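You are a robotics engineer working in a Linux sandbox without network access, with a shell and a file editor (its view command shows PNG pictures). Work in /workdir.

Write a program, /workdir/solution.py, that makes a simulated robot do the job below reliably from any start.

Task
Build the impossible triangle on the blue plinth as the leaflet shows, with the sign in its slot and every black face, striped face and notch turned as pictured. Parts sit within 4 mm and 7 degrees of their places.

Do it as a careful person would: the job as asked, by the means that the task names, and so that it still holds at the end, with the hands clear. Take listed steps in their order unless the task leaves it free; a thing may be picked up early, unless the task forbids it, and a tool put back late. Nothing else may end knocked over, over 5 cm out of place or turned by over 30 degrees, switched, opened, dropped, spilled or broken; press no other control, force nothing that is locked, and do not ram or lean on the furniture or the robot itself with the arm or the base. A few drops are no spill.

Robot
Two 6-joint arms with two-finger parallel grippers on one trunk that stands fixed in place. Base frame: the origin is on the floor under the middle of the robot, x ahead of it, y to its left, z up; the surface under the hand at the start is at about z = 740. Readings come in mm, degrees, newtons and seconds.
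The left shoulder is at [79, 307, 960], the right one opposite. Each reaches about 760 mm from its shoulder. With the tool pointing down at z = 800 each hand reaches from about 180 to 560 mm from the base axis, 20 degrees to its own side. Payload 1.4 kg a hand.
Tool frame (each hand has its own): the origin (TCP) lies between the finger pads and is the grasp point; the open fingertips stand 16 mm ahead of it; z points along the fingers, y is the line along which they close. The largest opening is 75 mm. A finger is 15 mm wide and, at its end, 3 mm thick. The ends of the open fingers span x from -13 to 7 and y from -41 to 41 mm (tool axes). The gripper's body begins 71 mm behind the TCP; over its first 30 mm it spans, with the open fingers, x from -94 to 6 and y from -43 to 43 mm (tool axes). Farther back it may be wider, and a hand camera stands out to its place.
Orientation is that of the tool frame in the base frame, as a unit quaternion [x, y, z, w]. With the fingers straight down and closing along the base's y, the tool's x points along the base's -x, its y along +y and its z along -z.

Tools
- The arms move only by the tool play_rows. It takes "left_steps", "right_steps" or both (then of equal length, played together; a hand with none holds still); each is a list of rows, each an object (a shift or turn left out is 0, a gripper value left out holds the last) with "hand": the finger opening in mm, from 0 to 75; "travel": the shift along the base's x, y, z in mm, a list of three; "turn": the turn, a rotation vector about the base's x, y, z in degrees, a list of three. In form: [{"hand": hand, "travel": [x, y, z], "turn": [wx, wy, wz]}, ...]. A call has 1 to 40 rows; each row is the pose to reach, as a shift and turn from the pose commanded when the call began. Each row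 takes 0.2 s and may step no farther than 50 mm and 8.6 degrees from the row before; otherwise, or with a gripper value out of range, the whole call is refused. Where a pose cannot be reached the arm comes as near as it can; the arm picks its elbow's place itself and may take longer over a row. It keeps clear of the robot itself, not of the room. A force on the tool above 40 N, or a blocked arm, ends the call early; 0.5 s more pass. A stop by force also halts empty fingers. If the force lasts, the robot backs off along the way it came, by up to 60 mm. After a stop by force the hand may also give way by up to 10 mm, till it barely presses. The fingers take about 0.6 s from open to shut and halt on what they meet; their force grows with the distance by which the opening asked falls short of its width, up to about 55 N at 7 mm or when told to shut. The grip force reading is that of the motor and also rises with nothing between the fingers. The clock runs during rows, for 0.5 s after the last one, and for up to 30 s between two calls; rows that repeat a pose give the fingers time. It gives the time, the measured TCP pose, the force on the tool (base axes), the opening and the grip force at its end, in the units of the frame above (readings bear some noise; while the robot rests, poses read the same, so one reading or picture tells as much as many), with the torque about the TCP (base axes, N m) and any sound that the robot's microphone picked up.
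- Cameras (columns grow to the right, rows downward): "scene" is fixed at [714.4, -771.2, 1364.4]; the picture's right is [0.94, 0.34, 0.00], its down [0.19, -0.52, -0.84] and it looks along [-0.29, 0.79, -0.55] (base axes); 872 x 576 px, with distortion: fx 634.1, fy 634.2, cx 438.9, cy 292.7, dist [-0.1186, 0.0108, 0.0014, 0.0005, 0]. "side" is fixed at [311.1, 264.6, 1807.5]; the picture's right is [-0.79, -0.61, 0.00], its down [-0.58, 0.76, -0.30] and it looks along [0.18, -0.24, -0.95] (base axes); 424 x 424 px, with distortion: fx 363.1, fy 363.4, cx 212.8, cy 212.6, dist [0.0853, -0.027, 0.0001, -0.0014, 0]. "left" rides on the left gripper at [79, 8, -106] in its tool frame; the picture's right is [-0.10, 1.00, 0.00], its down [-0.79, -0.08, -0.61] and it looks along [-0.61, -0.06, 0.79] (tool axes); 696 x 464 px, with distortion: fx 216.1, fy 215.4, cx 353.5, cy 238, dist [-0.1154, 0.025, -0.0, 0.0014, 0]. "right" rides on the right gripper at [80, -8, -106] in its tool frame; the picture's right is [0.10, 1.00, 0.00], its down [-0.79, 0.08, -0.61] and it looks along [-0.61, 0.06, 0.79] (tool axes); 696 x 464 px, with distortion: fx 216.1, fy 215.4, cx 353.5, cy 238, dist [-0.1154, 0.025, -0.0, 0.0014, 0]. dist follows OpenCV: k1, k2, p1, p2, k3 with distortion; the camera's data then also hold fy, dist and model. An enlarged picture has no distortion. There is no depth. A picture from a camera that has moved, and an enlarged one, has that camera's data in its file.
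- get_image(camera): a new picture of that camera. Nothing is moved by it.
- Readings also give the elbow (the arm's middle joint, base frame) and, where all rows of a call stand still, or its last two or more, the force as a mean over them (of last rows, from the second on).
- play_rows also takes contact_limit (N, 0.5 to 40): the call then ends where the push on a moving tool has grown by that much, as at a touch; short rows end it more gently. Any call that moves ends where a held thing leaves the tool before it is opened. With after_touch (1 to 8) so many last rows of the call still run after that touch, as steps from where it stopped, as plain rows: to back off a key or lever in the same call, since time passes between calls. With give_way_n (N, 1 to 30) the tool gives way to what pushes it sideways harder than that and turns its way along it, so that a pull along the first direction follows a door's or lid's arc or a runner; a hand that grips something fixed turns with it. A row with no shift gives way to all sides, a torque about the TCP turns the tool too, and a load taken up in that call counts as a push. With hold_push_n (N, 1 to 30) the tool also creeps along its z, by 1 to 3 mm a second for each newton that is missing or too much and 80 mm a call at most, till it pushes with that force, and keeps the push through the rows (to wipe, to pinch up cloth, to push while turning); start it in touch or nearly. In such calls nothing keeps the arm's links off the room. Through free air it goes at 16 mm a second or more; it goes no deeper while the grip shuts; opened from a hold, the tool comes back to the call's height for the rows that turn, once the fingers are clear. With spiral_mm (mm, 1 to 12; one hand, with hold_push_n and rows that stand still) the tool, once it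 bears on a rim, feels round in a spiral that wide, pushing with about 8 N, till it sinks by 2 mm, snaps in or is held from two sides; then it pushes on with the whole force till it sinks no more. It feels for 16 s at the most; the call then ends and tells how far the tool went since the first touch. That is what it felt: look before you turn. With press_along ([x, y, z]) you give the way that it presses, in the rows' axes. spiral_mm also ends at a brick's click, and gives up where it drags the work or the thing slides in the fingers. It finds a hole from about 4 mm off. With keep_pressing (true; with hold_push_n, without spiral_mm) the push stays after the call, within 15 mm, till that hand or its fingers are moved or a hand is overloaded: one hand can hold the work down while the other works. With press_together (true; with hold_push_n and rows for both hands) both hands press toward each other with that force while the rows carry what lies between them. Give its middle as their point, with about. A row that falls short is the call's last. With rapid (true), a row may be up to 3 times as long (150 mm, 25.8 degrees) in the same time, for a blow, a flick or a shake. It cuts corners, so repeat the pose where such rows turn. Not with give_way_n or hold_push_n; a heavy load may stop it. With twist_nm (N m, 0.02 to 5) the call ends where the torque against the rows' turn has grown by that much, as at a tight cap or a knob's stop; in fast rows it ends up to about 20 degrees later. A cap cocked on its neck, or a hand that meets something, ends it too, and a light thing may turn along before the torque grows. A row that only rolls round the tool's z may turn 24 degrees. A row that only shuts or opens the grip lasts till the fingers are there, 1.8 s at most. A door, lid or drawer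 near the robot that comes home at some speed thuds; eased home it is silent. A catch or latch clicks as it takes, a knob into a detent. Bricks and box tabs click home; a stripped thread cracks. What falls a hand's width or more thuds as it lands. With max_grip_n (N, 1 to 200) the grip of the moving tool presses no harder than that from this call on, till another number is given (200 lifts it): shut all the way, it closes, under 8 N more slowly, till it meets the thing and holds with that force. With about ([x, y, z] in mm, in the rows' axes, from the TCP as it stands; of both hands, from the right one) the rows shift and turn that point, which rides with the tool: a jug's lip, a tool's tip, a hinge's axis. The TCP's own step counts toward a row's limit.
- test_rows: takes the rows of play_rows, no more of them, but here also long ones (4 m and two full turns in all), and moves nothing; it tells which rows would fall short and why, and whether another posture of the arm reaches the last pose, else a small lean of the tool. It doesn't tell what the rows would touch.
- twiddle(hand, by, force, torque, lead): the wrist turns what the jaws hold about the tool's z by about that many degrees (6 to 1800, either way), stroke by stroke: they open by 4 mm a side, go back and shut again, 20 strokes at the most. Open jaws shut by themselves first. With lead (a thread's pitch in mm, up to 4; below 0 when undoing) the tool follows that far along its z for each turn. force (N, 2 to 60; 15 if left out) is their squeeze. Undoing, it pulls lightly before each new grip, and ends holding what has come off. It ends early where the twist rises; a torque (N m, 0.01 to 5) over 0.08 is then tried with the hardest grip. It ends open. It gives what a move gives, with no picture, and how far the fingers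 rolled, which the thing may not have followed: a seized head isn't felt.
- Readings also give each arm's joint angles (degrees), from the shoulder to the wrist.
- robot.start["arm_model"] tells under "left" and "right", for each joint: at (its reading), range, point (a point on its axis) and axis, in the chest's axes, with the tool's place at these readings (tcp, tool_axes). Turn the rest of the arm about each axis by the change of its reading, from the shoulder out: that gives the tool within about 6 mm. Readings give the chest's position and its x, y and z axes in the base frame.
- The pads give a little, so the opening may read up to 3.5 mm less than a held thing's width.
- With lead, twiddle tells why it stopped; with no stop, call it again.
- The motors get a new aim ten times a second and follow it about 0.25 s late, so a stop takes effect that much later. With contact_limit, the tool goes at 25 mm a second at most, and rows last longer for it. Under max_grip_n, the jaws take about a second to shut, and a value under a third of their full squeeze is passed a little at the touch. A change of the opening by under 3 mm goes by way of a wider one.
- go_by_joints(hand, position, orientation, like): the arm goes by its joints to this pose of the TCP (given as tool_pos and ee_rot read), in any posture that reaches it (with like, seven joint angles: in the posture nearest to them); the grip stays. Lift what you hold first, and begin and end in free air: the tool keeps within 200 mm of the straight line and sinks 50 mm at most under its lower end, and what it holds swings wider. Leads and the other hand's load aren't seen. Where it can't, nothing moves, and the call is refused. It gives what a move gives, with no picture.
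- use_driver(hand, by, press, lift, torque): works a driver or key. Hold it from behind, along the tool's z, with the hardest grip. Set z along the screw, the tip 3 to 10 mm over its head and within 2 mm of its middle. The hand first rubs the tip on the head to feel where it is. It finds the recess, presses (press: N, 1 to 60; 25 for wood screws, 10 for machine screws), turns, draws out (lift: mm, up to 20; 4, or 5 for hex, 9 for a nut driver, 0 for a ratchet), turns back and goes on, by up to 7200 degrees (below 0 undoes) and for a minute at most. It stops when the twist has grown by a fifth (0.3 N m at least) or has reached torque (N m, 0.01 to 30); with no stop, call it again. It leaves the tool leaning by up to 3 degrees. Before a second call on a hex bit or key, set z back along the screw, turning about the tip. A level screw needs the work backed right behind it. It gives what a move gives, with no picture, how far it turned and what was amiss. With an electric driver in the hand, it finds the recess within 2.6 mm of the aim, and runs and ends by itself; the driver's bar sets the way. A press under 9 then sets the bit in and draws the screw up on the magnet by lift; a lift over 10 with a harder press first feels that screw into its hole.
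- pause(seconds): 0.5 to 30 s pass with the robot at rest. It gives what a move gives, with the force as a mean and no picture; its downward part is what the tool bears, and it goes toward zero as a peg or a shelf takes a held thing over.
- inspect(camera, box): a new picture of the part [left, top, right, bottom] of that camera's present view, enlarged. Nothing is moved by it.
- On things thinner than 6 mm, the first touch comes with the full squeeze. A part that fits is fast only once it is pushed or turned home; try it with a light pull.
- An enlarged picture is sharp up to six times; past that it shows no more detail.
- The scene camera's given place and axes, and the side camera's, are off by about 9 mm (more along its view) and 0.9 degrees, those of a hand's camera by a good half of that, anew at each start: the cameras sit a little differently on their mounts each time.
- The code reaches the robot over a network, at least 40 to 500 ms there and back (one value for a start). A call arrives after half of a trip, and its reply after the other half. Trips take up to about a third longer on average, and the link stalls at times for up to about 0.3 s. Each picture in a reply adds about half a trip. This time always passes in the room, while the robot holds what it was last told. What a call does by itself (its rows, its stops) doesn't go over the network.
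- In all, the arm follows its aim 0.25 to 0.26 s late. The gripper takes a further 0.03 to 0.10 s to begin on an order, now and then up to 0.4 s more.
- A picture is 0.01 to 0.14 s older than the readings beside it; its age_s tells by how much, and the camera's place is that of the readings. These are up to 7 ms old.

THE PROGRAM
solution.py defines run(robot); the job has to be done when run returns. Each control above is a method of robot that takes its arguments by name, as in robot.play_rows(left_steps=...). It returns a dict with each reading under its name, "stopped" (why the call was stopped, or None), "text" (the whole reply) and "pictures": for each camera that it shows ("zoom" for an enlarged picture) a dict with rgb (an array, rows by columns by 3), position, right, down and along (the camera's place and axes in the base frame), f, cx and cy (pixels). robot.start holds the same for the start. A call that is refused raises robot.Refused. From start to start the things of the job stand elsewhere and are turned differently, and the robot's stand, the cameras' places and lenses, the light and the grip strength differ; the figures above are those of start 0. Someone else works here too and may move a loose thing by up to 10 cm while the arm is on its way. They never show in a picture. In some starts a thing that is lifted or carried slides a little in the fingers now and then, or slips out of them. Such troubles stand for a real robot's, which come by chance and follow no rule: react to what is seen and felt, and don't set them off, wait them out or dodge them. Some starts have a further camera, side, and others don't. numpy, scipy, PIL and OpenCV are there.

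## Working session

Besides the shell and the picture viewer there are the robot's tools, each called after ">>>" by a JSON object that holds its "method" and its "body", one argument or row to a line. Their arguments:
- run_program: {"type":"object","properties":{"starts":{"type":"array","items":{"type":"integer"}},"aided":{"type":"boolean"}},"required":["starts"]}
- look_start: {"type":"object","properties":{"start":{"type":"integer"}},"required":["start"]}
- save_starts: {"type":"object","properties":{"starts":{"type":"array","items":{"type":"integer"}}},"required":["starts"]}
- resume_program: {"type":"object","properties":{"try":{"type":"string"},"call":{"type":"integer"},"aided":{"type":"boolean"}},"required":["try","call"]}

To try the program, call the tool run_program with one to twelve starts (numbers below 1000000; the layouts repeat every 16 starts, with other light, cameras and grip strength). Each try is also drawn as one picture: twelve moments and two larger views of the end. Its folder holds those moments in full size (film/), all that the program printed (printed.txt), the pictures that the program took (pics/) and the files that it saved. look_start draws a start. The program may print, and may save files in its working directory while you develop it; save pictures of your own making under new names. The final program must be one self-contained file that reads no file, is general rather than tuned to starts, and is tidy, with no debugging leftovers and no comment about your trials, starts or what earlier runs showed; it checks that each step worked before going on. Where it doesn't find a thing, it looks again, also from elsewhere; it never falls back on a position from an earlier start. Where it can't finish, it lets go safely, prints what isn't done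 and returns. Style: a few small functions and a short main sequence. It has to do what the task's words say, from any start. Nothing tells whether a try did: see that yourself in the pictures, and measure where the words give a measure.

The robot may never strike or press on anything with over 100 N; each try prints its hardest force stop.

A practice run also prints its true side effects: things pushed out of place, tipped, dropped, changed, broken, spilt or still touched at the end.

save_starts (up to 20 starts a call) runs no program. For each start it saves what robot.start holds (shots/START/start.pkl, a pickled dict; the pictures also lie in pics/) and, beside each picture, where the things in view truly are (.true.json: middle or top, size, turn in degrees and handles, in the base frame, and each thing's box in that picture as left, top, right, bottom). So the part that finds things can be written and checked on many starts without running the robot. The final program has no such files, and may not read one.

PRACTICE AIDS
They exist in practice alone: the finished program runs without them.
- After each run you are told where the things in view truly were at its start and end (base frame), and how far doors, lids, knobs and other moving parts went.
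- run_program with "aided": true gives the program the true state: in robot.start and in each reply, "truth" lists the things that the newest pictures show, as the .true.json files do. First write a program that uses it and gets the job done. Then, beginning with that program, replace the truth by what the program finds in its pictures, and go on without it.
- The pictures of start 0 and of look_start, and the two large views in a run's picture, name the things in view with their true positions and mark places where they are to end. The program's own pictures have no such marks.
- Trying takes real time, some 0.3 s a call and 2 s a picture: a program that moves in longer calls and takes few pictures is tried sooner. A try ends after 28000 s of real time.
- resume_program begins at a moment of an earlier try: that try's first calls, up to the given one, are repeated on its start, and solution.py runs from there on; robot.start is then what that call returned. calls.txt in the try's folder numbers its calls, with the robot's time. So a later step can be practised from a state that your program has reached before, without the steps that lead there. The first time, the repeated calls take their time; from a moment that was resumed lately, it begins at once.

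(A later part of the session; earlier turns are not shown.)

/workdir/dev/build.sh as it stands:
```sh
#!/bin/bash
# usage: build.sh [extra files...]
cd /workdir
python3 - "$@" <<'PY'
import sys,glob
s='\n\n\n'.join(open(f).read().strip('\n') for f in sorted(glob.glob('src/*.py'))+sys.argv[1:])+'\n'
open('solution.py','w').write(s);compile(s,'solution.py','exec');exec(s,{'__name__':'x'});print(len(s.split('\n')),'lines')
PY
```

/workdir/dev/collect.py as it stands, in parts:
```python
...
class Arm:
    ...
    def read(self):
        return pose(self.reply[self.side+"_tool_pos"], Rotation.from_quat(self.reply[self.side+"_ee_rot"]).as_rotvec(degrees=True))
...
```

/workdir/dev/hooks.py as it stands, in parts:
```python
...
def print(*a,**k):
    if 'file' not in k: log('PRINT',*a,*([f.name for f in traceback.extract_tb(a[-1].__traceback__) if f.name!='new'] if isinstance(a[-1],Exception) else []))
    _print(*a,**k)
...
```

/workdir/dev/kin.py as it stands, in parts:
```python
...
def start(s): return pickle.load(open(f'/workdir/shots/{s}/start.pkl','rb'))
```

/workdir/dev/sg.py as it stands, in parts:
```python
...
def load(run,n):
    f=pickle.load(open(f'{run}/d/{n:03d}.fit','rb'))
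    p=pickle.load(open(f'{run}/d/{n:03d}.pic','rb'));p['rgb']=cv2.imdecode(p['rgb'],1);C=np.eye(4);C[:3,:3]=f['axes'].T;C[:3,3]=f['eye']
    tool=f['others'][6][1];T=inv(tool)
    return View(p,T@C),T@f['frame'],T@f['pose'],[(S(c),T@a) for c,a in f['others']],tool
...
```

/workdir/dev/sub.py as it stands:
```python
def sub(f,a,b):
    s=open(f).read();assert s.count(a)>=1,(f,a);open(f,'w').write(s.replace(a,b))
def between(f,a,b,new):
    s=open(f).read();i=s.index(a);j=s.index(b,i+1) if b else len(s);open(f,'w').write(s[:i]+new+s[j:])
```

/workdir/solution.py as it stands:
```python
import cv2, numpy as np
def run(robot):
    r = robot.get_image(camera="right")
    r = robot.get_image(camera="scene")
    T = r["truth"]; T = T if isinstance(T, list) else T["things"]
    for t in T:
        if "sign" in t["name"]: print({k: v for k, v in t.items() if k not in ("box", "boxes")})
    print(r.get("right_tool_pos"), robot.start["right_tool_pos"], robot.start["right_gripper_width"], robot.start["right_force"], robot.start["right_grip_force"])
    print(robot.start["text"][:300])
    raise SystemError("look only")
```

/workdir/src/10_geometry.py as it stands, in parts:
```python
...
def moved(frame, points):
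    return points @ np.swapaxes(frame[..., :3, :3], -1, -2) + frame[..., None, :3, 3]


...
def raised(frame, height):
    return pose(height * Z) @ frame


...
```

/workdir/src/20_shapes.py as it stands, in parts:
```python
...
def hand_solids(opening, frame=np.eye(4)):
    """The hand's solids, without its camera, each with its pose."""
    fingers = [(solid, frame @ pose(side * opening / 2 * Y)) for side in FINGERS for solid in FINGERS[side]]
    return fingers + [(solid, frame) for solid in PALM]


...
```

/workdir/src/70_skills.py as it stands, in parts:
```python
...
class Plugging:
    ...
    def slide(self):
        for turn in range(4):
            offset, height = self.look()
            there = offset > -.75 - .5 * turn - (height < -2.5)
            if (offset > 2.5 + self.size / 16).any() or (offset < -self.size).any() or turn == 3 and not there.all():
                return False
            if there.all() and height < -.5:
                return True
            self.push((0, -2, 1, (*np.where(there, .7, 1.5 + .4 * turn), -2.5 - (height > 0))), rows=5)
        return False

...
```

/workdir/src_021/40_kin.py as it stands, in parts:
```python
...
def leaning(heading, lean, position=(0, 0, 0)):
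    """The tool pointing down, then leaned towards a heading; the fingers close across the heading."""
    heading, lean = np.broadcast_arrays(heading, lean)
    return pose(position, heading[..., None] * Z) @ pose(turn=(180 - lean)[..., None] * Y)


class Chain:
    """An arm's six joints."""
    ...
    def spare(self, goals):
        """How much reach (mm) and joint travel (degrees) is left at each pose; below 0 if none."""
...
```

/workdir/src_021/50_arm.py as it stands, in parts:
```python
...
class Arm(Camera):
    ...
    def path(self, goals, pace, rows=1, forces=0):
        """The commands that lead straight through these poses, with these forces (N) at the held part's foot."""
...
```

```bash
cd /workdir && cat dev/leaf.py | head -30; ls view pics | head -40; ls runs | awk -F_ '{print $1}' | uniq | tr '\n' ' '
```

```text
import pickle,numpy as np,cv2,glob
from PIL import Image
out=[];sg=[]
for s in (2,9,13):
    r=pickle.load(open(f'runs/008_start{s}/leaf.pkl','rb'));c=r['pictures']['zoom'];lf=r['lf'];print(lf)
    a=np.radians(lf['yaw']);u=np.array([np.cos(a),np.sin(a),0]);t=np.radians(lf['tilt'] or 55);v=np.array([-np.sin(a)*np.cos(t),np.cos(a)*np.cos(t),np.sin(t)])
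    x,y=np.meshgrid(np.arange(-200,200,.66),np.arange(170,-170,-.66))
    d=lf['centre']+x[...,None]*u+y[...,None]*v-c['position'];w=d@c['along']
    out.append(cv2.remap(c['rgb'],(c['cx']+c['f']*(d@c['right'])/w).astype('f4'),(c['cy']+c['f']*(d@c['down'])/w).astype('f4'),2))
    sg.append(cv2.resize(np.array(Image.open(sorted(glob.glob(f'runs/008_start{s}/pics/*zoom.png'))[0]).convert('RGB')),(out[-1].shape[1],400)))
Image.fromarray(np.vstack([np.hstack(out),np.hstack(sg)])).save('view/a.png')
pics:

view:
a.png
b.png
scenes0.png
scenes1.png
scenes2.png
scenes3.png
002 003 004 005 006 007 008 009 010 011 012 013 014 015 016 017 018 019 020 021 022 023 024 
```

```bash
cd /workdir && sed -e 's/for s in (2,9,13)/for s in (9,)/; s/,\.66)/,.36)/; s/,-\.66)/,-.36)/; s/np.vstack(\[np.hstack(out),np.hstack(sg)\])/out[0]/' dev/leaf.py > /tmp/l.py && python3 /tmp/l.py
```

```text
{'name': 'leaflet', 'centre': [829.0, 93.0, 873.0], 'size': [420.0, 193.0, 265.0], 'yaw': -91.0, 'tilt': 0, 'foot_top_z': [740.0, 1005.0]}
```

View /workdir/view/a.png

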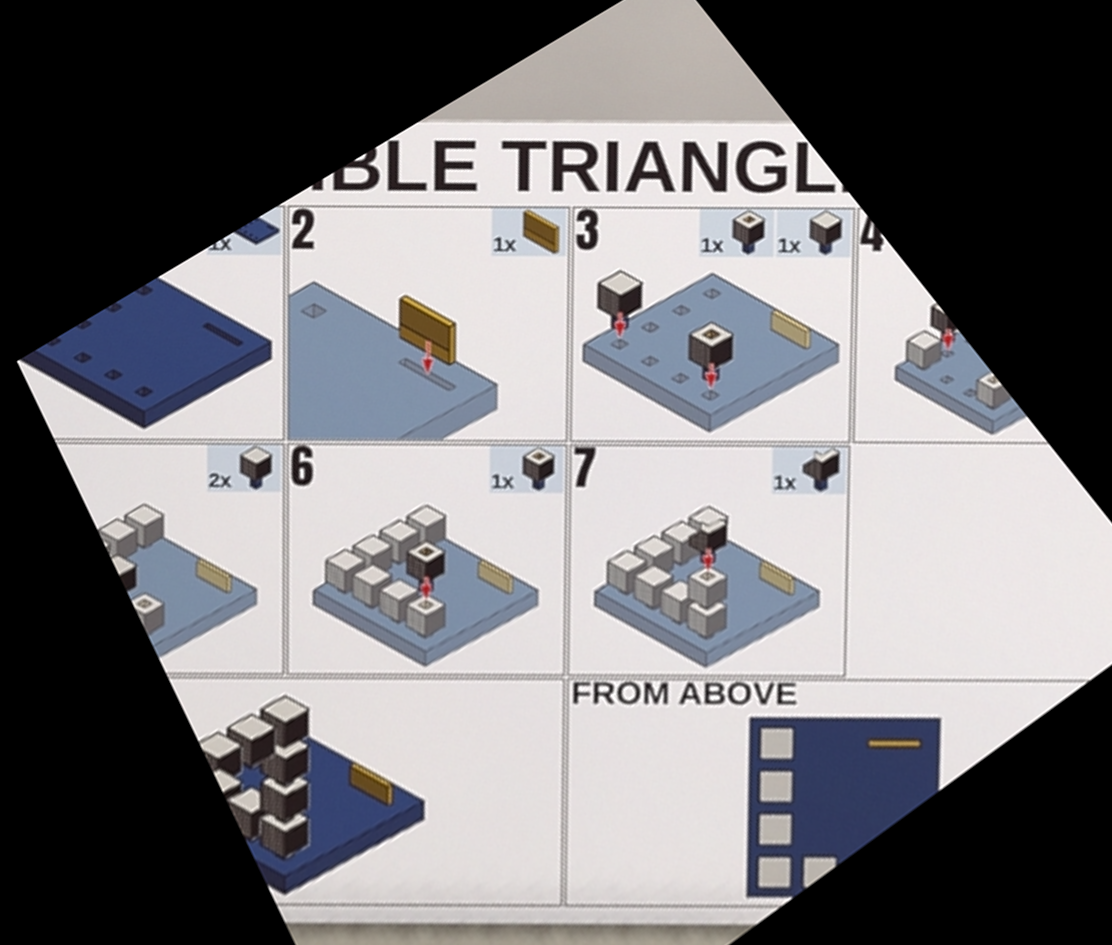

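```bash
cd /workdir && python3 - <<'E'
exec(open('dev/sub.py').read())
f='src/70_skills.py'
sub(f,'there = offset > -.75 - .5 * turn - (height < -2.5)','there = offset > -(.75 + .5 * turn + (height < -2.5)) * np.minimum(1, 24 / self.size)')
E
dev/build.sh && cp solution.py final_a.py && cp -r src src_a && python3 -m pyflakes solution.py; awk 'length>125' solution.py | wc -l
```

```text
1135 lines
2
python3.13: No module named pyflakes
```

>>> {"method": "run_program", "body": {
  "starts": [7001,7002,7003,7005,7006,7007,7008,7009,7011,7012,7014,7016]
}}

```text
start 7001: the program ran to its end; ended at 653 s after 420 calls; force stops 0; side effects: none; picture: runs/025_start7001/film.png
truly, at the start (base frame, mm): plinth middle [533.0, 17.0, 752.0], turned -131.0 degrees; plain cube middle [499.0, 304.0, 779.0], turned -53.0 degrees; socket cube middle [477.0, -248.0, 779.0], turned 32.0 degrees; plain cube middle [457.0, 360.0, 779.0], turned 37.0 degrees; plain cube middle [417.0, -285.0, 779.0], turned -58.0 degrees; plain cube middle [555.0, 346.0, 779.0], turned 37.0 degrees; plain cube middle [454.0, -344.0, 779.0], turned -58.0 degrees; plain cube middle [608.0, 386.0, 779.0], turned -53.0 degrees; socket cube middle [513.0, 402.0, 779.0], turned -53.0 degrees; notched cube middle [513.0, -307.0, 779.0], turned -58.0 degrees; title sign middle [552.0, -242.0, 768.0], turned -58.0 degrees; sign holder middle [493.0, -279.0, 752.0], turned -58.0 degrees; cube holder middle [532.0, 373.0, 752.0], turned -53.0 degrees
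truly, at the end (base frame, mm): plinth middle [515.0, 24.0, 752.0], turned -129.0 degrees; plain cube middle [539.0, 89.0, 779.0], turned -129.0 degrees; socket cube middle [422.0, 14.0, 779.0], turned 51.0 degrees; plain cube middle [504.0, 116.0, 779.0], turned 51.0 degrees; plain cube middle [449.0, 48.0, 779.0], turned 50.0 degrees; plain cube middle [573.0, 61.0, 779.0], turned 51.0 degrees; plain cube middle [477.0, 82.0, 779.0], turned 51.0 degrees; plain cube middle [607.0, 34.0, 779.0], turned -129.0 degrees; socket cube middle [422.0, 14.0, 823.0], turned -129.0 degrees; notched cube middle [422.0, 13.0, 867.0], turned -129.0 degrees; title sign middle [536.0, -55.0, 768.0], turned 51.0 degrees; sign holder middle [488.0, -282.0, 752.0], turned -59.0 degrees; cube holder middle [532.0, 372.0, 752.0], turned -53.0 degrees
The triangle is built.

start 7002: the program ran to its end; ended at 611 s after 394 calls; force stops 0; side effects: none; picture: runs/025_start7002/film.png
truly, at the start (base frame, mm): plinth middle [583.0, 16.0, 752.0], turned -129.0 degrees; plain cube middle [433.0, 260.0, 779.0], turned -80.0 degrees; socket cube middle [466.0, -166.0, 779.0], turned -4.0 degrees; plain cube middle [421.0, 329.0, 779.0], turned 10.0 degrees; plain cube middle [396.0, -160.0, 779.0], turned -94.0 degrees; plain cube middle [502.0, 272.0, 779.0], turned 10.0 degrees; plain cube middle [391.0, -230.0, 779.0], turned -94.0 degrees; plain cube middle [568.0, 284.0, 779.0], turned -80.0 degrees; socket cube middle [490.0, 341.0, 779.0], turned -80.0 degrees; notched cube middle [461.0, -235.0, 779.0], turned -94.0 degrees; title sign middle [530.0, -206.0, 768.0], turned -94.0 degrees; cube holder middle [494.0, 306.0, 752.0], turned -80.0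 degrees; sign holder middle [461.0, -200.0, 752.0], turned -94.0 degrees
truly, at the end (base frame, mm): plinth middle [566.0, 22.0, 752.0], turned -129.0 degrees; plain cube middle [590.0, 87.0, 779.0], turned -129.0 degrees; socket cube middle [473.0, 12.0, 823.0], turned 51.0 degrees; plain cube middle [556.0, 115.0, 779.0], turned 51.0 degrees; plain cube middle [529.0, 81.0, 779.0], turned -130.0 degrees; plain cube middle [659.0, 32.0, 779.0], turned 51.0 degrees; plain cube middle [501.0, 46.0, 779.0], turned -129.0 degrees; plain cube middle [625.0, 60.0, 779.0], turned -130.0 degrees; socket cube middle [473.0, 12.0, 779.0], turned -129.0 degrees; notched cube middle [473.0, 12.0, 867.0], turned -129.0 degrees; title sign middle [588.0, -57.0, 768.0], turned -129.0 degrees; cube holder middle [493.0, 306.0, 752.0], turned -80.0 degrees; sign holder middle [461.0, -201.0, 752.0], turned -94.0 degrees
The triangle is built.

start 7003: the program ran to its end; ended at 714 s after 438 calls; force stops 0; side effects: none; picture: runs/025_start7003/film.png
truly, at the start (base frame, mm): plinth middle [549.0, 48.0, 752.0], turned -129.0 degrees; plain cube middle [348.0, 348.0, 779.0], turned -119.0 degrees; socket cube middle [371.0, -229.0, 779.0], turned 37.0 degrees; plain cube middle [382.0, 409.0, 779.0], turned -29.0 degrees; plain cube middle [315.0, -271.0, 779.0], turned -53.0 degrees; plain cube middle [410.0, 314.0, 779.0], turned -29.0 degrees; plain cube middle [357.0, -327.0, 779.0], turned -53.0 degrees; plain cube middle [468.0, 282.0, 779.0], turned -119.0 degrees; socket cube middle [444.0, 375.0, 779.0], turned -119.0 degrees; notched cube middle [413.0, -285.0, 779.0], turned -53.0 degrees; title sign middle [445.0, -216.0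, 768.0], turned -53.0 degrees; sign holder middle [390.0, -258.0, 752.0], turned -53.0 degrees; cube holder middle [425.0, 346.0, 752.0], turned -119.0 degrees
truly, at the end (base frame, mm): plinth middle [539.0, 54.0, 752.0], turned -130.0 degrees; plain cube middle [530.0, 147.0, 779.0], turned -130.0 degrees; socket cube middle [446.0, 46.0, 779.0], turned 50.0 degrees; plain cube middle [564.0, 119.0, 779.0], turned -130.0 degrees; plain cube middle [474.0, 80.0, 779.0], turned 50.0 degrees; plain cube middle [598.0, 91.0, 779.0], turned -131.0 degrees; plain cube middle [502.0, 113.0, 779.0], turned 50.0 degrees; plain cube middle [631.0, 62.0, 779.0], turned -131.0 degrees; socket cube middle [445.0, 46.0, 823.0], turned -130.0 degrees; notched cube middle [445.0, 46.0, 867.0], turned -130.0 degrees; title sign middle [558.0, -25.0, 768.0], turned 50.0 degrees; cube holder middle [425.0, 346.0, 752.0], turned -119.0 degrees; sign holder middle [388.0, -259.0, 752.0], turned -53.0 degrees
The triangle is built.

start 7005: the program ran to its end; ended at 711 s after 461 calls; force stops 0; side effects: none; picture: runs/025_start7005/film.png
truly, at the start (base frame, mm): plinth middle [559.0, 19.0, 752.0], turned -139.0 degrees; plain cube middle [419.0, 246.0, 779.0], turned -60.0 degrees; socket cube middle [512.0, -197.0, 779.0], turned 26.0 degrees; plain cube middle [383.0, 306.0, 779.0], turned 30.0 degrees; plain cube middle [449.0, -229.0, 779.0], turned -64.0 degrees; plain cube middle [479.0, 281.0, 779.0], turned 30.0 degrees; plain cube middle [480.0, -291.0, 779.0], turned -64.0 degrees; plain cube middle [537.0, 315.0, 779.0], turned -60.0 degrees; socket cube middle [444.0, 341.0, 779.0], turned -60.0 degrees; notched cube middle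 [543.0, -260.0, 779.0], turned -64.0 degrees; title sign middle [587.0, -199.0, 768.0], turned -64.0 degrees; cube holder middle [460.0, 310.0, 752.0], turned -60.0 degrees; sign holder middle [526.0, -230.0, 752.0], turned -64.0 degrees
truly, at the end (base frame, mm): plinth middle [551.0, 23.0, 752.0], turned -139.0 degrees; plain cube middle [586.0, 83.0, 779.0], turned -139.0 degrees; socket cube middle [458.0, 30.0, 823.0], turned 40.0 degrees; plain cube middle [558.0, 116.0, 779.0], turned 41.0 degrees; plain cube middle [491.0, 58.0, 779.0], turned 41.0 degrees; plain cube middle [615.0, 50.0, 779.0], turned 40.0 degrees; plain cube middle [524.0, 87.0, 779.0], turned 41.0 degrees; plain cube middle [644.0, 17.0, 779.0], turned -139.0 degrees; socket cube middle [458.0, 29.0, 779.0], turned -139.0 degrees; notched cube middle [458.0, 30.0, 867.0], turned -140.0 degrees; title sign middle [558.0, -58.0, 768.0], turned 41.0 degrees; cube holder middle [459.0, 310.0, 752.0], turned -60.0 degrees; sign holder middle [508.0, -226.0, 752.0], turned -73.0 degrees
The triangle is built.

start 7006: the program ran to its end; ended at 830 s after 465 calls; force stops 0; side effects: none; picture: runs/025_start7006/film.png
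truly, at the start (base frame, mm): plinth middle [565.0, 1.0, 752.0], turned -147.0 degrees; plain cube middle [485.0, 237.0, 779.0], turned -88.0 degrees; socket cube middle [441.0, -283.0, 779.0], turned -18.0 degrees; plain cube middle [483.0, 307.0, 779.0], turned 2.0 degrees; plain cube middle [375.0, -262.0, 779.0], turned -108.0 degrees; plain cube middle [555.0, 239.0, 779.0], turned 2.0 degrees; plain cube middle [353.0, -328.0, 779.0], turned -108.0 degrees; plain cube middle [622.0, 241.0, 779.0], turned -88.0 degrees; socket cube middle [553.0, 309.0, 779.0], turned -88.0 degrees; notched cube middle [420.0, -349.0, 779.0], turned -108.0 degrees; title sign middle [494.0, -336.0, 768.0], turned -108.0 degrees; sign holder middle [429.0, -316.0, 752.0], turned -108.0 degrees; cube holder middle [552.0, 274.0, 752.0], turned -88.0 degrees
truly, at the end (base frame, mm): plinth middle [568.0, 1.0, 752.0], turned -144.0 degrees; plain cube middle [609.0, 57.0, 779.0], turned -144.0 degrees; socket cube middle [476.0, 16.0, 779.0], turned 36.0 degrees; plain cube middle [545.0, 414.0, 769.0], turned -33.0 degrees; plain cube middle [660.0, -14.0, 779.0], turned -144.0 degrees; plain cube middle [547.0, 67.0, 779.0], turned 36.0 degrees; plain cube middle [583.0, 93.0, 779.0], turned -144.0 degrees; plain cube middle [635.0, 22.0, 779.0], turned -144.0 degrees; socket cube middle [556.0, 309.0, 779.0], turned -89.0 degrees; notched cube middle [420.0, -349.0, 779.0], turned -108.0 degrees; title sign middle [568.0, -81.0, 768.0], turned -144.0 degrees; sign holder middle [429.0, -315.0, 752.0], turned -108.0 degrees; cube holder middle [551.0, 274.0, 752.0], turned -89.0 degrees
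Trouble: the left arm was stopped: stopped in row 9 (left hand): the held thing left the tool; the commanded pose is now the measured one
Trouble: the cubes in sight are not those of the kit
Trouble: no plain cube is to be seen
Trouble: the cubes in sight are not those of the kit
Trouble: no plain cube is to be seen
Trouble: no plain cube is to be seen
Trouble: no plain cube is to be seen
Trouble: no plain cube is to be seen
Trouble: no plain cube is to be seen
Trouble: no plain cube is to be seen
Trouble: no plain cube is to be seen
Not done: plain cube, socket cube, notched cube

start 7007: the program ran to its end; ended at 896 s after 461 calls; force stops 0; side effects: none; picture: runs/025_start7007/film.png
truly, at the start (base frame, mm): plinth middle [509.0, 21.0, 752.0], turned -135.0 degrees; plain cube middle [456.0, 351.0, 779.0], turned -121.0 degrees; socket cube middle [479.0, -201.0, 779.0], turned 21.0 degrees; plain cube middle [492.0, 411.0, 779.0], turned -31.0 degrees; plain cube middle [413.0, -226.0, 779.0], turned -69.0 degrees; plain cube middle [516.0, 315.0, 779.0], turned -31.0 degrees; plain cube middle [438.0, -291.0, 779.0], turned -69.0 degrees; plain cube middle [573.0, 280.0, 779.0], turned -121.0 degrees; socket cube middle [552.0, 375.0, 779.0], turned -121.0 degrees; notched cube middle [503.0, -267.0, 779.0], turned -69.0 degrees; title sign middle [554.0, -210.0, 768.0], turned -69.0 degrees; cube holder middle [532.0, 346.0, 752.0], turned -121.0 degrees; sign holder middle [489.0, -235.0, 752.0], turned -69.0 degrees
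truly, at the end (base frame, mm): plinth middle [498.0, 25.0, 752.0], turned -133.0 degrees; plain cube middle [495.0, 118.0, 779.0], turned -134.0 degrees; socket cube middle [404.0, 23.0, 779.0], turned 47.0 degrees; plain cube middle [591.0, 27.0, 779.0], turned -135.0 degrees; plain cube middle [435.0, 55.0, 779.0], turned 47.0 degrees; plain cube middle [559.0, 58.0, 779.0], turned -135.0 degrees; plain cube middle [465.0, 87.0, 779.0], turned 46.0 degrees; plain cube middle [527.0, 88.0, 779.0], turned -134.0 degrees; socket cube middle [404.0, 22.0, 823.0], turned -133.0 degrees; notched cube middle [404.0, 22.0, 867.0], turned -133.0 degrees; title sign middle [513.0, -56.0, 768.0], turned 47.0 degrees; sign holder middle [480.0, -239.0, 752.0], turned -71.0 degrees; cube holder middle [531.0, 346.0, 752.0], turned -121.0 degrees
The triangle is built.

start 7008: the program ran to its end; ended at 726 s after 421 calls; force stops 0; side effects: none; picture: runs/025_start7008/film.png
truly, at the start (base frame, mm): plinth middle [509.0, 24.0, 752.0], turned -131.0 degrees; plain cube middle [341.0, 303.0, 779.0], turned -113.0 degrees; socket cube middle [535.0, -272.0, 779.0], turned 18.0 degrees; plain cube middle [368.0, 367.0, 779.0], turned -23.0 degrees; plain cube middle [468.0, -294.0, 779.0], turned -72.0 degrees; plain cube middle [405.0, 275.0, 779.0], turned -23.0 degrees; plain cube middle [490.0, -360.0, 779.0], turned -72.0 degrees; plain cube middle [466.0, 249.0, 779.0], turned -113.0 degrees; socket cube middle [433.0, 339.0, 779.0], turned -113.0 degrees; notched cube middle [556.0, -339.0, 779.0], turned -72.0 degrees; title sign middle [610.0, -286.0, 768.0], turned -72.0 degrees; cube holder middle [417.0, 308.0, 752.0], turned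 -113.0 degrees
truly, at the end (base frame, mm): plinth middle [493.0, 26.0, 752.0], turned -132.0 degrees; plain cube middle [487.0, 119.0, 779.0], turned -132.0 degrees; socket cube middle [400.0, 21.0, 823.0], turned 48.0 degrees; plain cube middle [520.0, 90.0, 779.0], turned -132.0 degrees; plain cube middle [429.0, 53.0, 779.0], turned 47.0 degrees; plain cube middle [553.0, 61.0, 779.0], turned -133.0 degrees; plain cube middle [458.0, 86.0, 779.0], turned 48.0 degrees; plain cube middle [586.0, 31.0, 779.0], turned -133.0 degrees; socket cube middle [400.0, 20.0, 779.0], turned -132.0 degrees; notched cube middle [399.0, 21.0, 867.0], turned -132.0 degrees; title sign middle [510.0, -54.0, 768.0], turned -132.0 degrees; cube holder middle [417.0, 308.0, 752.0], turned -113.0 degrees; sign holder middle [536.0, -310.0, 752.0], turned -74.0 degrees
The triangle is built.

start 7009: the program ran to its end; ended at 641 s after 407 calls; force stops 0; side effects: none; picture: runs/025_start7009/film.png
truly, at the start (base frame, mm): plinth middle [507.0, 53.0, 752.0], turned -161.0 degrees; plain cube middle [488.0, 218.0, 779.0], turned -89.0 degrees; socket cube middle [449.0, -190.0, 779.0], turned -1.0 degrees; plain cube middle [487.0, 288.0, 779.0], turned 1.0 degrees; plain cube middle [379.0, -188.0, 779.0], turned -91.0 degrees; plain cube middle [558.0, 219.0, 779.0], turned 1.0 degrees; plain cube middle [377.0, -258.0, 779.0], turned -91.0 degrees; plain cube middle [625.0, 220.0, 779.0], turned -89.0 degrees; socket cube middle [557.0, 289.0, 779.0], turned -89.0 degrees; notched cube middle [447.0, -260.0, 779.0], turned -91.0 degrees; title sign middle [515.0, -226.0, 768.0], turned -91.0 degrees; cube holder middle [556.0, 254.0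, 752.0], turned -89.0 degrees; sign holder middle [446.0, -225.0, 752.0], turned -91.0 degrees
truly, at the end (base frame, mm): plinth middle [491.0, 42.0, 752.0], turned -159.0 degrees; plain cube middle [544.0, 86.0, 779.0], turned -159.0 degrees; socket cube middle [406.0, 80.0, 779.0], turned 21.0 degrees; plain cube middle [488.0, 111.0, 779.0], turned 20.0 degrees; plain cube middle [576.0, 3.0, 779.0], turned -159.0 degrees; plain cube middle [529.0, 127.0, 779.0], turned 20.0 degrees; plain cube middle [447.0, 95.0, 779.0], turned -159.0 degrees; plain cube middle [560.0, 44.0, 779.0], turned -160.0 degrees; socket cube middle [406.0, 80.0, 823.0], turned -159.0 degrees; notched cube middle [406.0, 79.0, 867.0], turned -159.0 degrees; title sign middle [469.0, -37.0, 768.0], turned -159.0 degrees; sign holder middle [445.0, -225.0, 752.0], turned -91.0 degrees; cube holder middle [554.0, 255.0, 752.0], turned -89.0 degrees
The triangle is built.

start 7011: the program ran to its end; ended at 614 s after 411 calls; force stops 0; side effects: none; picture: runs/025_start7011/film.png
truly, at the start (base frame, mm): plinth middle [585.0, -2.0, 752.0], turned -134.0 degrees; plain cube middle [345.0, 193.0, 779.0], turned -66.0 degrees; socket cube middle [468.0, -287.0, 779.0], turned -26.0 degrees; plain cube middle [316.0, 257.0, 779.0], turned 24.0 degrees; plain cube middle [405.0, -256.0, 779.0], turned -116.0 degrees; plain cube middle [409.0, 221.0, 779.0], turned 24.0 degrees; plain cube middle [375.0, -319.0, 779.0], turned -116.0 degrees; plain cube middle [470.0, 248.0, 779.0], turned -66.0 degrees; socket cube middle [381.0, 285.0, 779.0], turned -66.0 degrees; notched cube middle [437.0, -350.0, 779.0], turned -116.0 degrees; title sign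 middle [513.0, -348.0, 768.0], turned -116.0 degrees; cube holder middle [393.0, 252.0, 752.0], turned -66.0 degrees; sign holder middle [451.0, -318.0, 752.0], turned -116.0 degrees
truly, at the end (base frame, mm): plinth middle [559.0, 5.0, 752.0], turned -132.0 degrees; plain cube middle [553.0, 98.0, 779.0], turned -132.0 degrees; socket cube middle [465.0, -1.0, 823.0], turned 48.0 degrees; plain cube middle [586.0, 69.0, 779.0], turned 48.0 degrees; plain cube middle [524.0, 65.0, 779.0], turned -133.0 degrees; plain cube middle [619.0, 40.0, 779.0], turned 47.0 degrees; plain cube middle [494.0, 32.0, 779.0], turned -132.0 degrees; plain cube middle [652.0, 11.0, 779.0], turned -133.0 degrees; socket cube middle [466.0, -1.0, 779.0], turned -132.0 degrees; notched cube middle [465.0, -1.0, 867.0], turned -132.0 degrees; title sign middle [576.0, -75.0, 768.0], turned -131.0 degrees; cube holder middle [392.0, 252.0, 752.0], turned -66.0 degrees; sign holder middle [451.0, -318.0, 752.0], turned -116.0 degrees
The triangle is built.

start 7012: the program ran to its end; ended at 756 s after 430 calls; force stops 0; side effects: none; picture: runs/025_start7012/film.png
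truly, at the start (base frame, mm): plinth middle [535.0, 12.0, 752.0], turned -119.0 degrees; plain cube middle [395.0, 196.0, 779.0], turned -75.0 degrees; socket cube middle [509.0, -286.0, 779.0], turned -11.0 degrees; plain cube middle [377.0, 264.0, 779.0], turned 15.0 degrees; plain cube middle [440.0, -273.0, 779.0], turned -101.0 degrees; plain cube middle [462.0, 215.0, 779.0], turned 15.0 degrees; plain cube middle [427.0, -342.0, 779.0], turned -101.0 degrees; plain cube middle [527.0, 232.0, 779.0], turned -75.0 degrees; socket cube middle [444.0, 282.0, 779.0], turned -75.0 degrees; notched cube middle [496.0, -355.0, 779.0], turned -101.0 degrees; title sign middle [569.0, -333.0, 768.0], turned -101.0 degrees; cube holder middle [451.0, 248.0, 752.0], turned -75.0 degrees; sign holder middle [501.0, -320.0, 752.0], turned -101.0 degrees
truly, at the end (base frame, mm): plinth middle [524.0, 19.0, 752.0], turned -120.0 degrees; plain cube middle [501.0, 109.0, 779.0], turned -120.0 degrees; socket cube middle [435.0, -5.0, 823.0], turned 59.0 degrees; plain cube middle [539.0, 87.0, 779.0], turned 60.0 degrees; plain cube middle [479.0, 71.0, 779.0], turned -122.0 degrees; plain cube middle [615.0, 42.0, 779.0], turned 59.0 degrees; plain cube middle [457.0, 33.0, 779.0], turned -121.0 degrees; plain cube middle [577.0, 65.0, 779.0], turned -121.0 degrees; socket cube middle [434.0, -5.0, 779.0], turned -121.0 degrees; notched cube middle [434.0, -5.0, 867.0], turned -121.0 degrees; title sign middle [557.0, -56.0, 768.0], turned -120.0 degrees; sign holder middle [496.0, -320.0, 752.0], turned -101.0 degrees; cube holder middle [451.0, 248.0, 752.0], turned -75.0 degrees
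The triangle is built.

start 7014: the program ran to its end; ended at 828 s after 438 calls; force stops 0; side effects: none; picture: runs/025_start7014/film.png
truly, at the start (base frame, mm): plinth middle [522.0, -6.0, 752.0], turned -150.0 degrees; plain cube middle [402.0, 350.0, 779.0], turned -111.0 degrees; socket cube middle [503.0, -271.0, 779.0], turned 3.0 degrees; plain cube middle [427.0, 415.0, 779.0], turned -21.0 degrees; plain cube middle [434.0, -274.0, 779.0], turned -87.0 degrees; plain cube middle [467.0, 325.0, 779.0], turned -21.0 degrees; plain cube middle [437.0, -344.0, 779.0], turned -87.0 degrees; plain cube middle [530.0, 301.0, 779.0], turned -111.0 degrees; socket cube middle [492.0, 390.0, 779.0], turned -111.0 degrees; notched cube middle [507.0, -341.0, 779.0], turned -87.0 degrees; title sign middle [572.0, -303.0, 768.0], turned -87.0 degrees; cube holder middle [478.0, 358.0, 752.0], turned -111.0 degrees; sign holder middle [503.0, -306.0, 752.0], turned -87.0 degrees
truly, at the end (base frame, mm): plinth middle [506.0, -8.0, 752.0], turned -148.0 degrees; plain cube middle [526.0, 83.0, 779.0], turned -148.0 degrees; socket cube middle [415.0, 13.0, 779.0], turned 32.0 degrees; plain cube middle [549.0, 46.0, 779.0], turned -148.0 degrees; plain cube middle [452.0, 36.0, 779.0], turned -148.0 degrees; plain cube middle [489.0, 60.0, 779.0], turned 33.0 degrees; plain cube middle [596.0, -28.0, 779.0], turned 33.0 degrees; plain cube middle [573.0, 9.0, 779.0], turned -148.0 degrees; socket cube middle [414.0, 13.0, 823.0], turned -148.0 degrees; notched cube middle [414.0, 12.0, 867.0], turned -148.0 degrees; title sign middle [500.0, -89.0, 768.0], turned 32.0 degrees; cube holder middle [477.0, 358.0, 752.0], turned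 -111.0 degrees; sign holder middle [500.0, -306.0, 752.0], turned -90.0 degrees
The triangle is built.

start 7016: the program ran to its end; ended at 606 s after 403 calls; force stops 0; side effects: none; picture: runs/025_start7016/film.png
truly, at the start (base frame, mm): plinth middle [497.0, 21.0, 752.0], turned -135.0 degrees; plain cube middle [483.0, 292.0, 779.0], turned -77.0 degrees; socket cube middle [491.0, -246.0, 779.0], turned -33.0 degrees; plain cube middle [468.0, 360.0, 779.0], turned 13.0 degrees; plain cube middle [432.0, -208.0, 779.0], turned -123.0 degrees; plain cube middle [552.0, 308.0, 779.0], turned 13.0 degrees; plain cube middle [394.0, -267.0, 779.0], turned -123.0 degrees; plain cube middle [617.0, 323.0, 779.0], turned -77.0 degrees; socket cube middle [536.0, 376.0, 779.0], turned -77.0 degrees; notched cube middle [453.0, -305.0, 779.0], turned -123.0 degrees; title sign middle [528.0, -312.0, 768.0], turned -123.0 degrees; cube holder middle [542.0, 341.0, 752.0], turned -77.0 degrees; sign holder middle [470.0, -275.0, 752.0], turned -123.0 degrees
truly, at the end (base frame, mm): plinth middle [492.0, 27.0, 752.0], turned -133.0 degrees; plain cube middle [553.0, 60.0, 779.0], turned -135.0 degrees; socket cube middle [399.0, 24.0, 779.0], turned 47.0 degrees; plain cube middle [521.0, 90.0, 779.0], turned 47.0 degrees; plain cube middle [459.0, 88.0, 779.0], turned -134.0 degrees; plain cube middle [489.0, 120.0, 779.0], turned 47.0 degrees; plain cube middle [429.0, 56.0, 779.0], turned -133.0 degrees; plain cube middle [585.0, 30.0, 779.0], turned -134.0 degrees; socket cube middle [399.0, 24.0, 823.0], turned -133.0 degrees; notched cube middle [399.0, 24.0, 867.0], turned -133.0 degrees; title sign middle [507.0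, -54.0, 768.0], turned -133.0 degrees; sign holder middle [470.0, -275.0, 752.0], turned -123.0 degrees; cube holder middle [541.0, 341.0, 752.0], turned -77.0 degrees
The triangle is built.
```

View /workdir/runs/025_start7006/film.png

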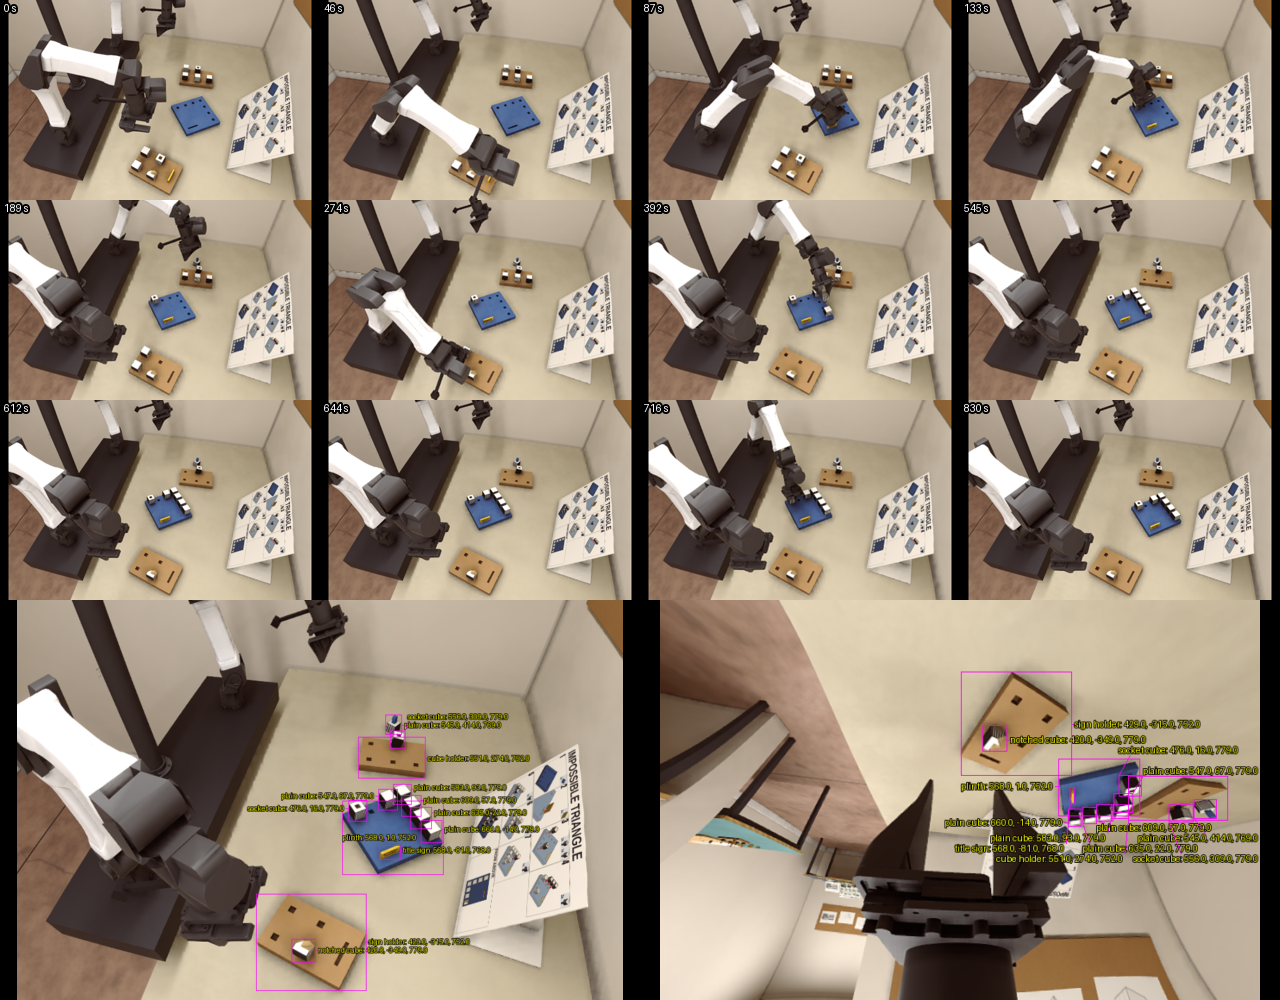

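```bash
cd /workdir; grep -n get_image runs/025_start7006/calls.txt | head -8; ls runs/025_start7006/pics | wc -l;  ls runs/025_start7006/pics | head -8; n=$(grep get_image runs/025_start7006/calls.txt | sed -n 4p | cut -d' ' -f1); sed -n "$((n-14)),$((n+1))p" runs/025_start7006/calls.txt | tr '\n' ';'
```

```text
5:5 7.5 s get_image
7:7 9.5 s get_image
9:9 11.7 s get_image
121:121 197.2 s get_image
123:123 199.1 s get_image
125:125 201.1 s get_image
135:135 226.8 s get_image
137:137 228.6 s get_image
562
000_left.json
000_left.png
000_right.json
000_right.png
000_scene.json
000_scene.png
000_side.json
000_side.png
107 175.4 s play_rows;108 175.4 s inspect;109 178.6 s play_rows;110 178.7 s inspect;111 178.8 s inspect;112 182.0 s play_rows;113 182.1 s inspect;114 183.6 s play_rows;115 183.7 s inspect;116 186.4 s play_rows;117 188.7 s play_rows;118 190.3 s play_rows;119 192.1 s play_rows;120 197.1 s play_rows;121 197.2 s get_image;122 197.3 s inspect;
```

```bash
cd /workdir && cat > dev/flip.py <<'E'
import sys;sys.path.insert(0,'/workdir/dev')
from kin import truth,start
exec(open('final_a.py').read())
C=Chain(start(0),'right');print(C.range.round())
L=np.arange(-60,66,5)
for h in(0,30,60,90,120,150,180):
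    o=[]
    for r in (220,280,340,400,460,520,580,640):
        T=leaning(h,L,(79+r,-307,758));s=C.spare(np.array([*T,*raised(T,55)])).reshape(2,-1).min(0);k=L[s>7]
        s2=C.spare(raised(T,182));k2=L[s2>0]
        o.append('%d:%s'%(r,'%d..%d'%(k.min(),k.max()) if len(k) else '-')+('(%d)'%k2.min() if len(k2) else ''))
    print(h,*o)
for l in(-45,-40,-35,-30,45,50,55,60):
    T=leaning(0,l);print(l,[round(moved(T@a,s.corners)[:,2].min(),1) for s,a in hand_solids(50)[4:]+[(CAMERA_BODY,np.eye(4))]])
E
python3 dev/flip.py; python3 -c "
import json,glob
t=json.load(open(glob.glob('shots/0/pics/*side*.true.json')[0]));t=t if isinstance(t,list) else t['things'];print([x['name'] for x in t]);print(t[1])"
```

```text
[[-145.  170.]
 [ -85.  115.]
 [   5.  172.]
 [ -85.   85.]
 [   5.  175.]
 [-115.  115.]]
0 220:-35..30(-20) 280:-25..45(-10) 340:-15..60(-5) 400:-10..65(5) 460:5..65(15) 520:15..65(25) 580:30..65(40) 640:45..65(50)
30 220:-40..35(-20) 280:-30..60(-15) 340:-20..65(-5) 400:-10..65(0) 460:0..65(15) 520:20..65(30) 580:35..65(45) 640:50..65(60)
60 220:-55..65(-35) 280:-45..65(-25) 340:-35..65(-15) 400:-20..65(0) 460:-5..65(15) 520:20..65(40) 580:55..65(65) 640:-
90 220:-60..30(-60) 280:-60..35(-60) 340:-60..40(-55) 400:-60..45(-45) 460:-40..45 520:- 580:- 640:-
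120 220:-60..-10(-60) 280:-60..-15(-60) 340:-60..-20(-60) 400:-60..-25(-60) 460:-(-60) 520:-(-55) 580:-(-50) 640:-
150 220:- 280:- 340:- 400:- 460:- 520:- 580:- 640:-
180 220:- 280:- 340:- 400:- 460:- 520:- 580:- 640:-
-45 [np.float64(-14.8), np.float64(-11.3), np.float64(-29.7), np.float64(-29.7), np.float64(-21.2), np.float64(-1.4), np.float64(131.4)]
-40 [np.float64(-15.5), np.float64(-8.7), np.float64(-20.3), np.float64(-20.3), np.float64(-11.1), np.float64(9.8), np.float64(133.6)]
-35 [np.float64(-16.0), np.float64(-6.0), np.float64(-10.8), np.float64(-10.8), np.float64(-1.0), np.float64(21.0), np.float64(133.8)]
-30 [np.float64(-16.4), np.float64(-3.2), np.float64(-1.2), np.float64(-1.2), np.float64(9.2), np.float64(31.9), np.float64(132.0)]
45 [np.float64(-16.6), np.float64(3.9), np.float64(18.7), np.float64(32.9), np.float64(42.4), np.float64(75.0), np.float64(8.0)]
50 [np.float64(-16.0), np.float64(2.6), np.float64(16.1), np.float64(29.0), np.float64(37.8), np.float64(70.1), np.float64(-3.7)]
55 [np.float64(-15.3), np.float64(1.3), np.float64(13.4), np.float64(24.8), np.float64(32.9), np.float64(64.7), np.float64(-16.3)]
60 [np.float64(-14.5), np.float64(0.0), np.float64(10.5), np.float64(20.5), np.float64(27.8), np.float64(58.9), np.float64(-29.7)]
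['plinth', 'plain cube', 'socket cube', 'plain cube', 'plain cube', 'plain cube', 'plain cube', 'plain cube', 'socket cube', 'notched cube', 'title sign', 'cube holder', 'sign holder']
{'name': 'plain cube', 'centre': [341.0, 303.0, 779.0], 'size': [32.0, 32.0, 58.0], 'yaw': -113.0, 'tilt': 0, 'foot_top_z': [750.0, 808.0], 'box': [191, 322, 208, 340]}
```

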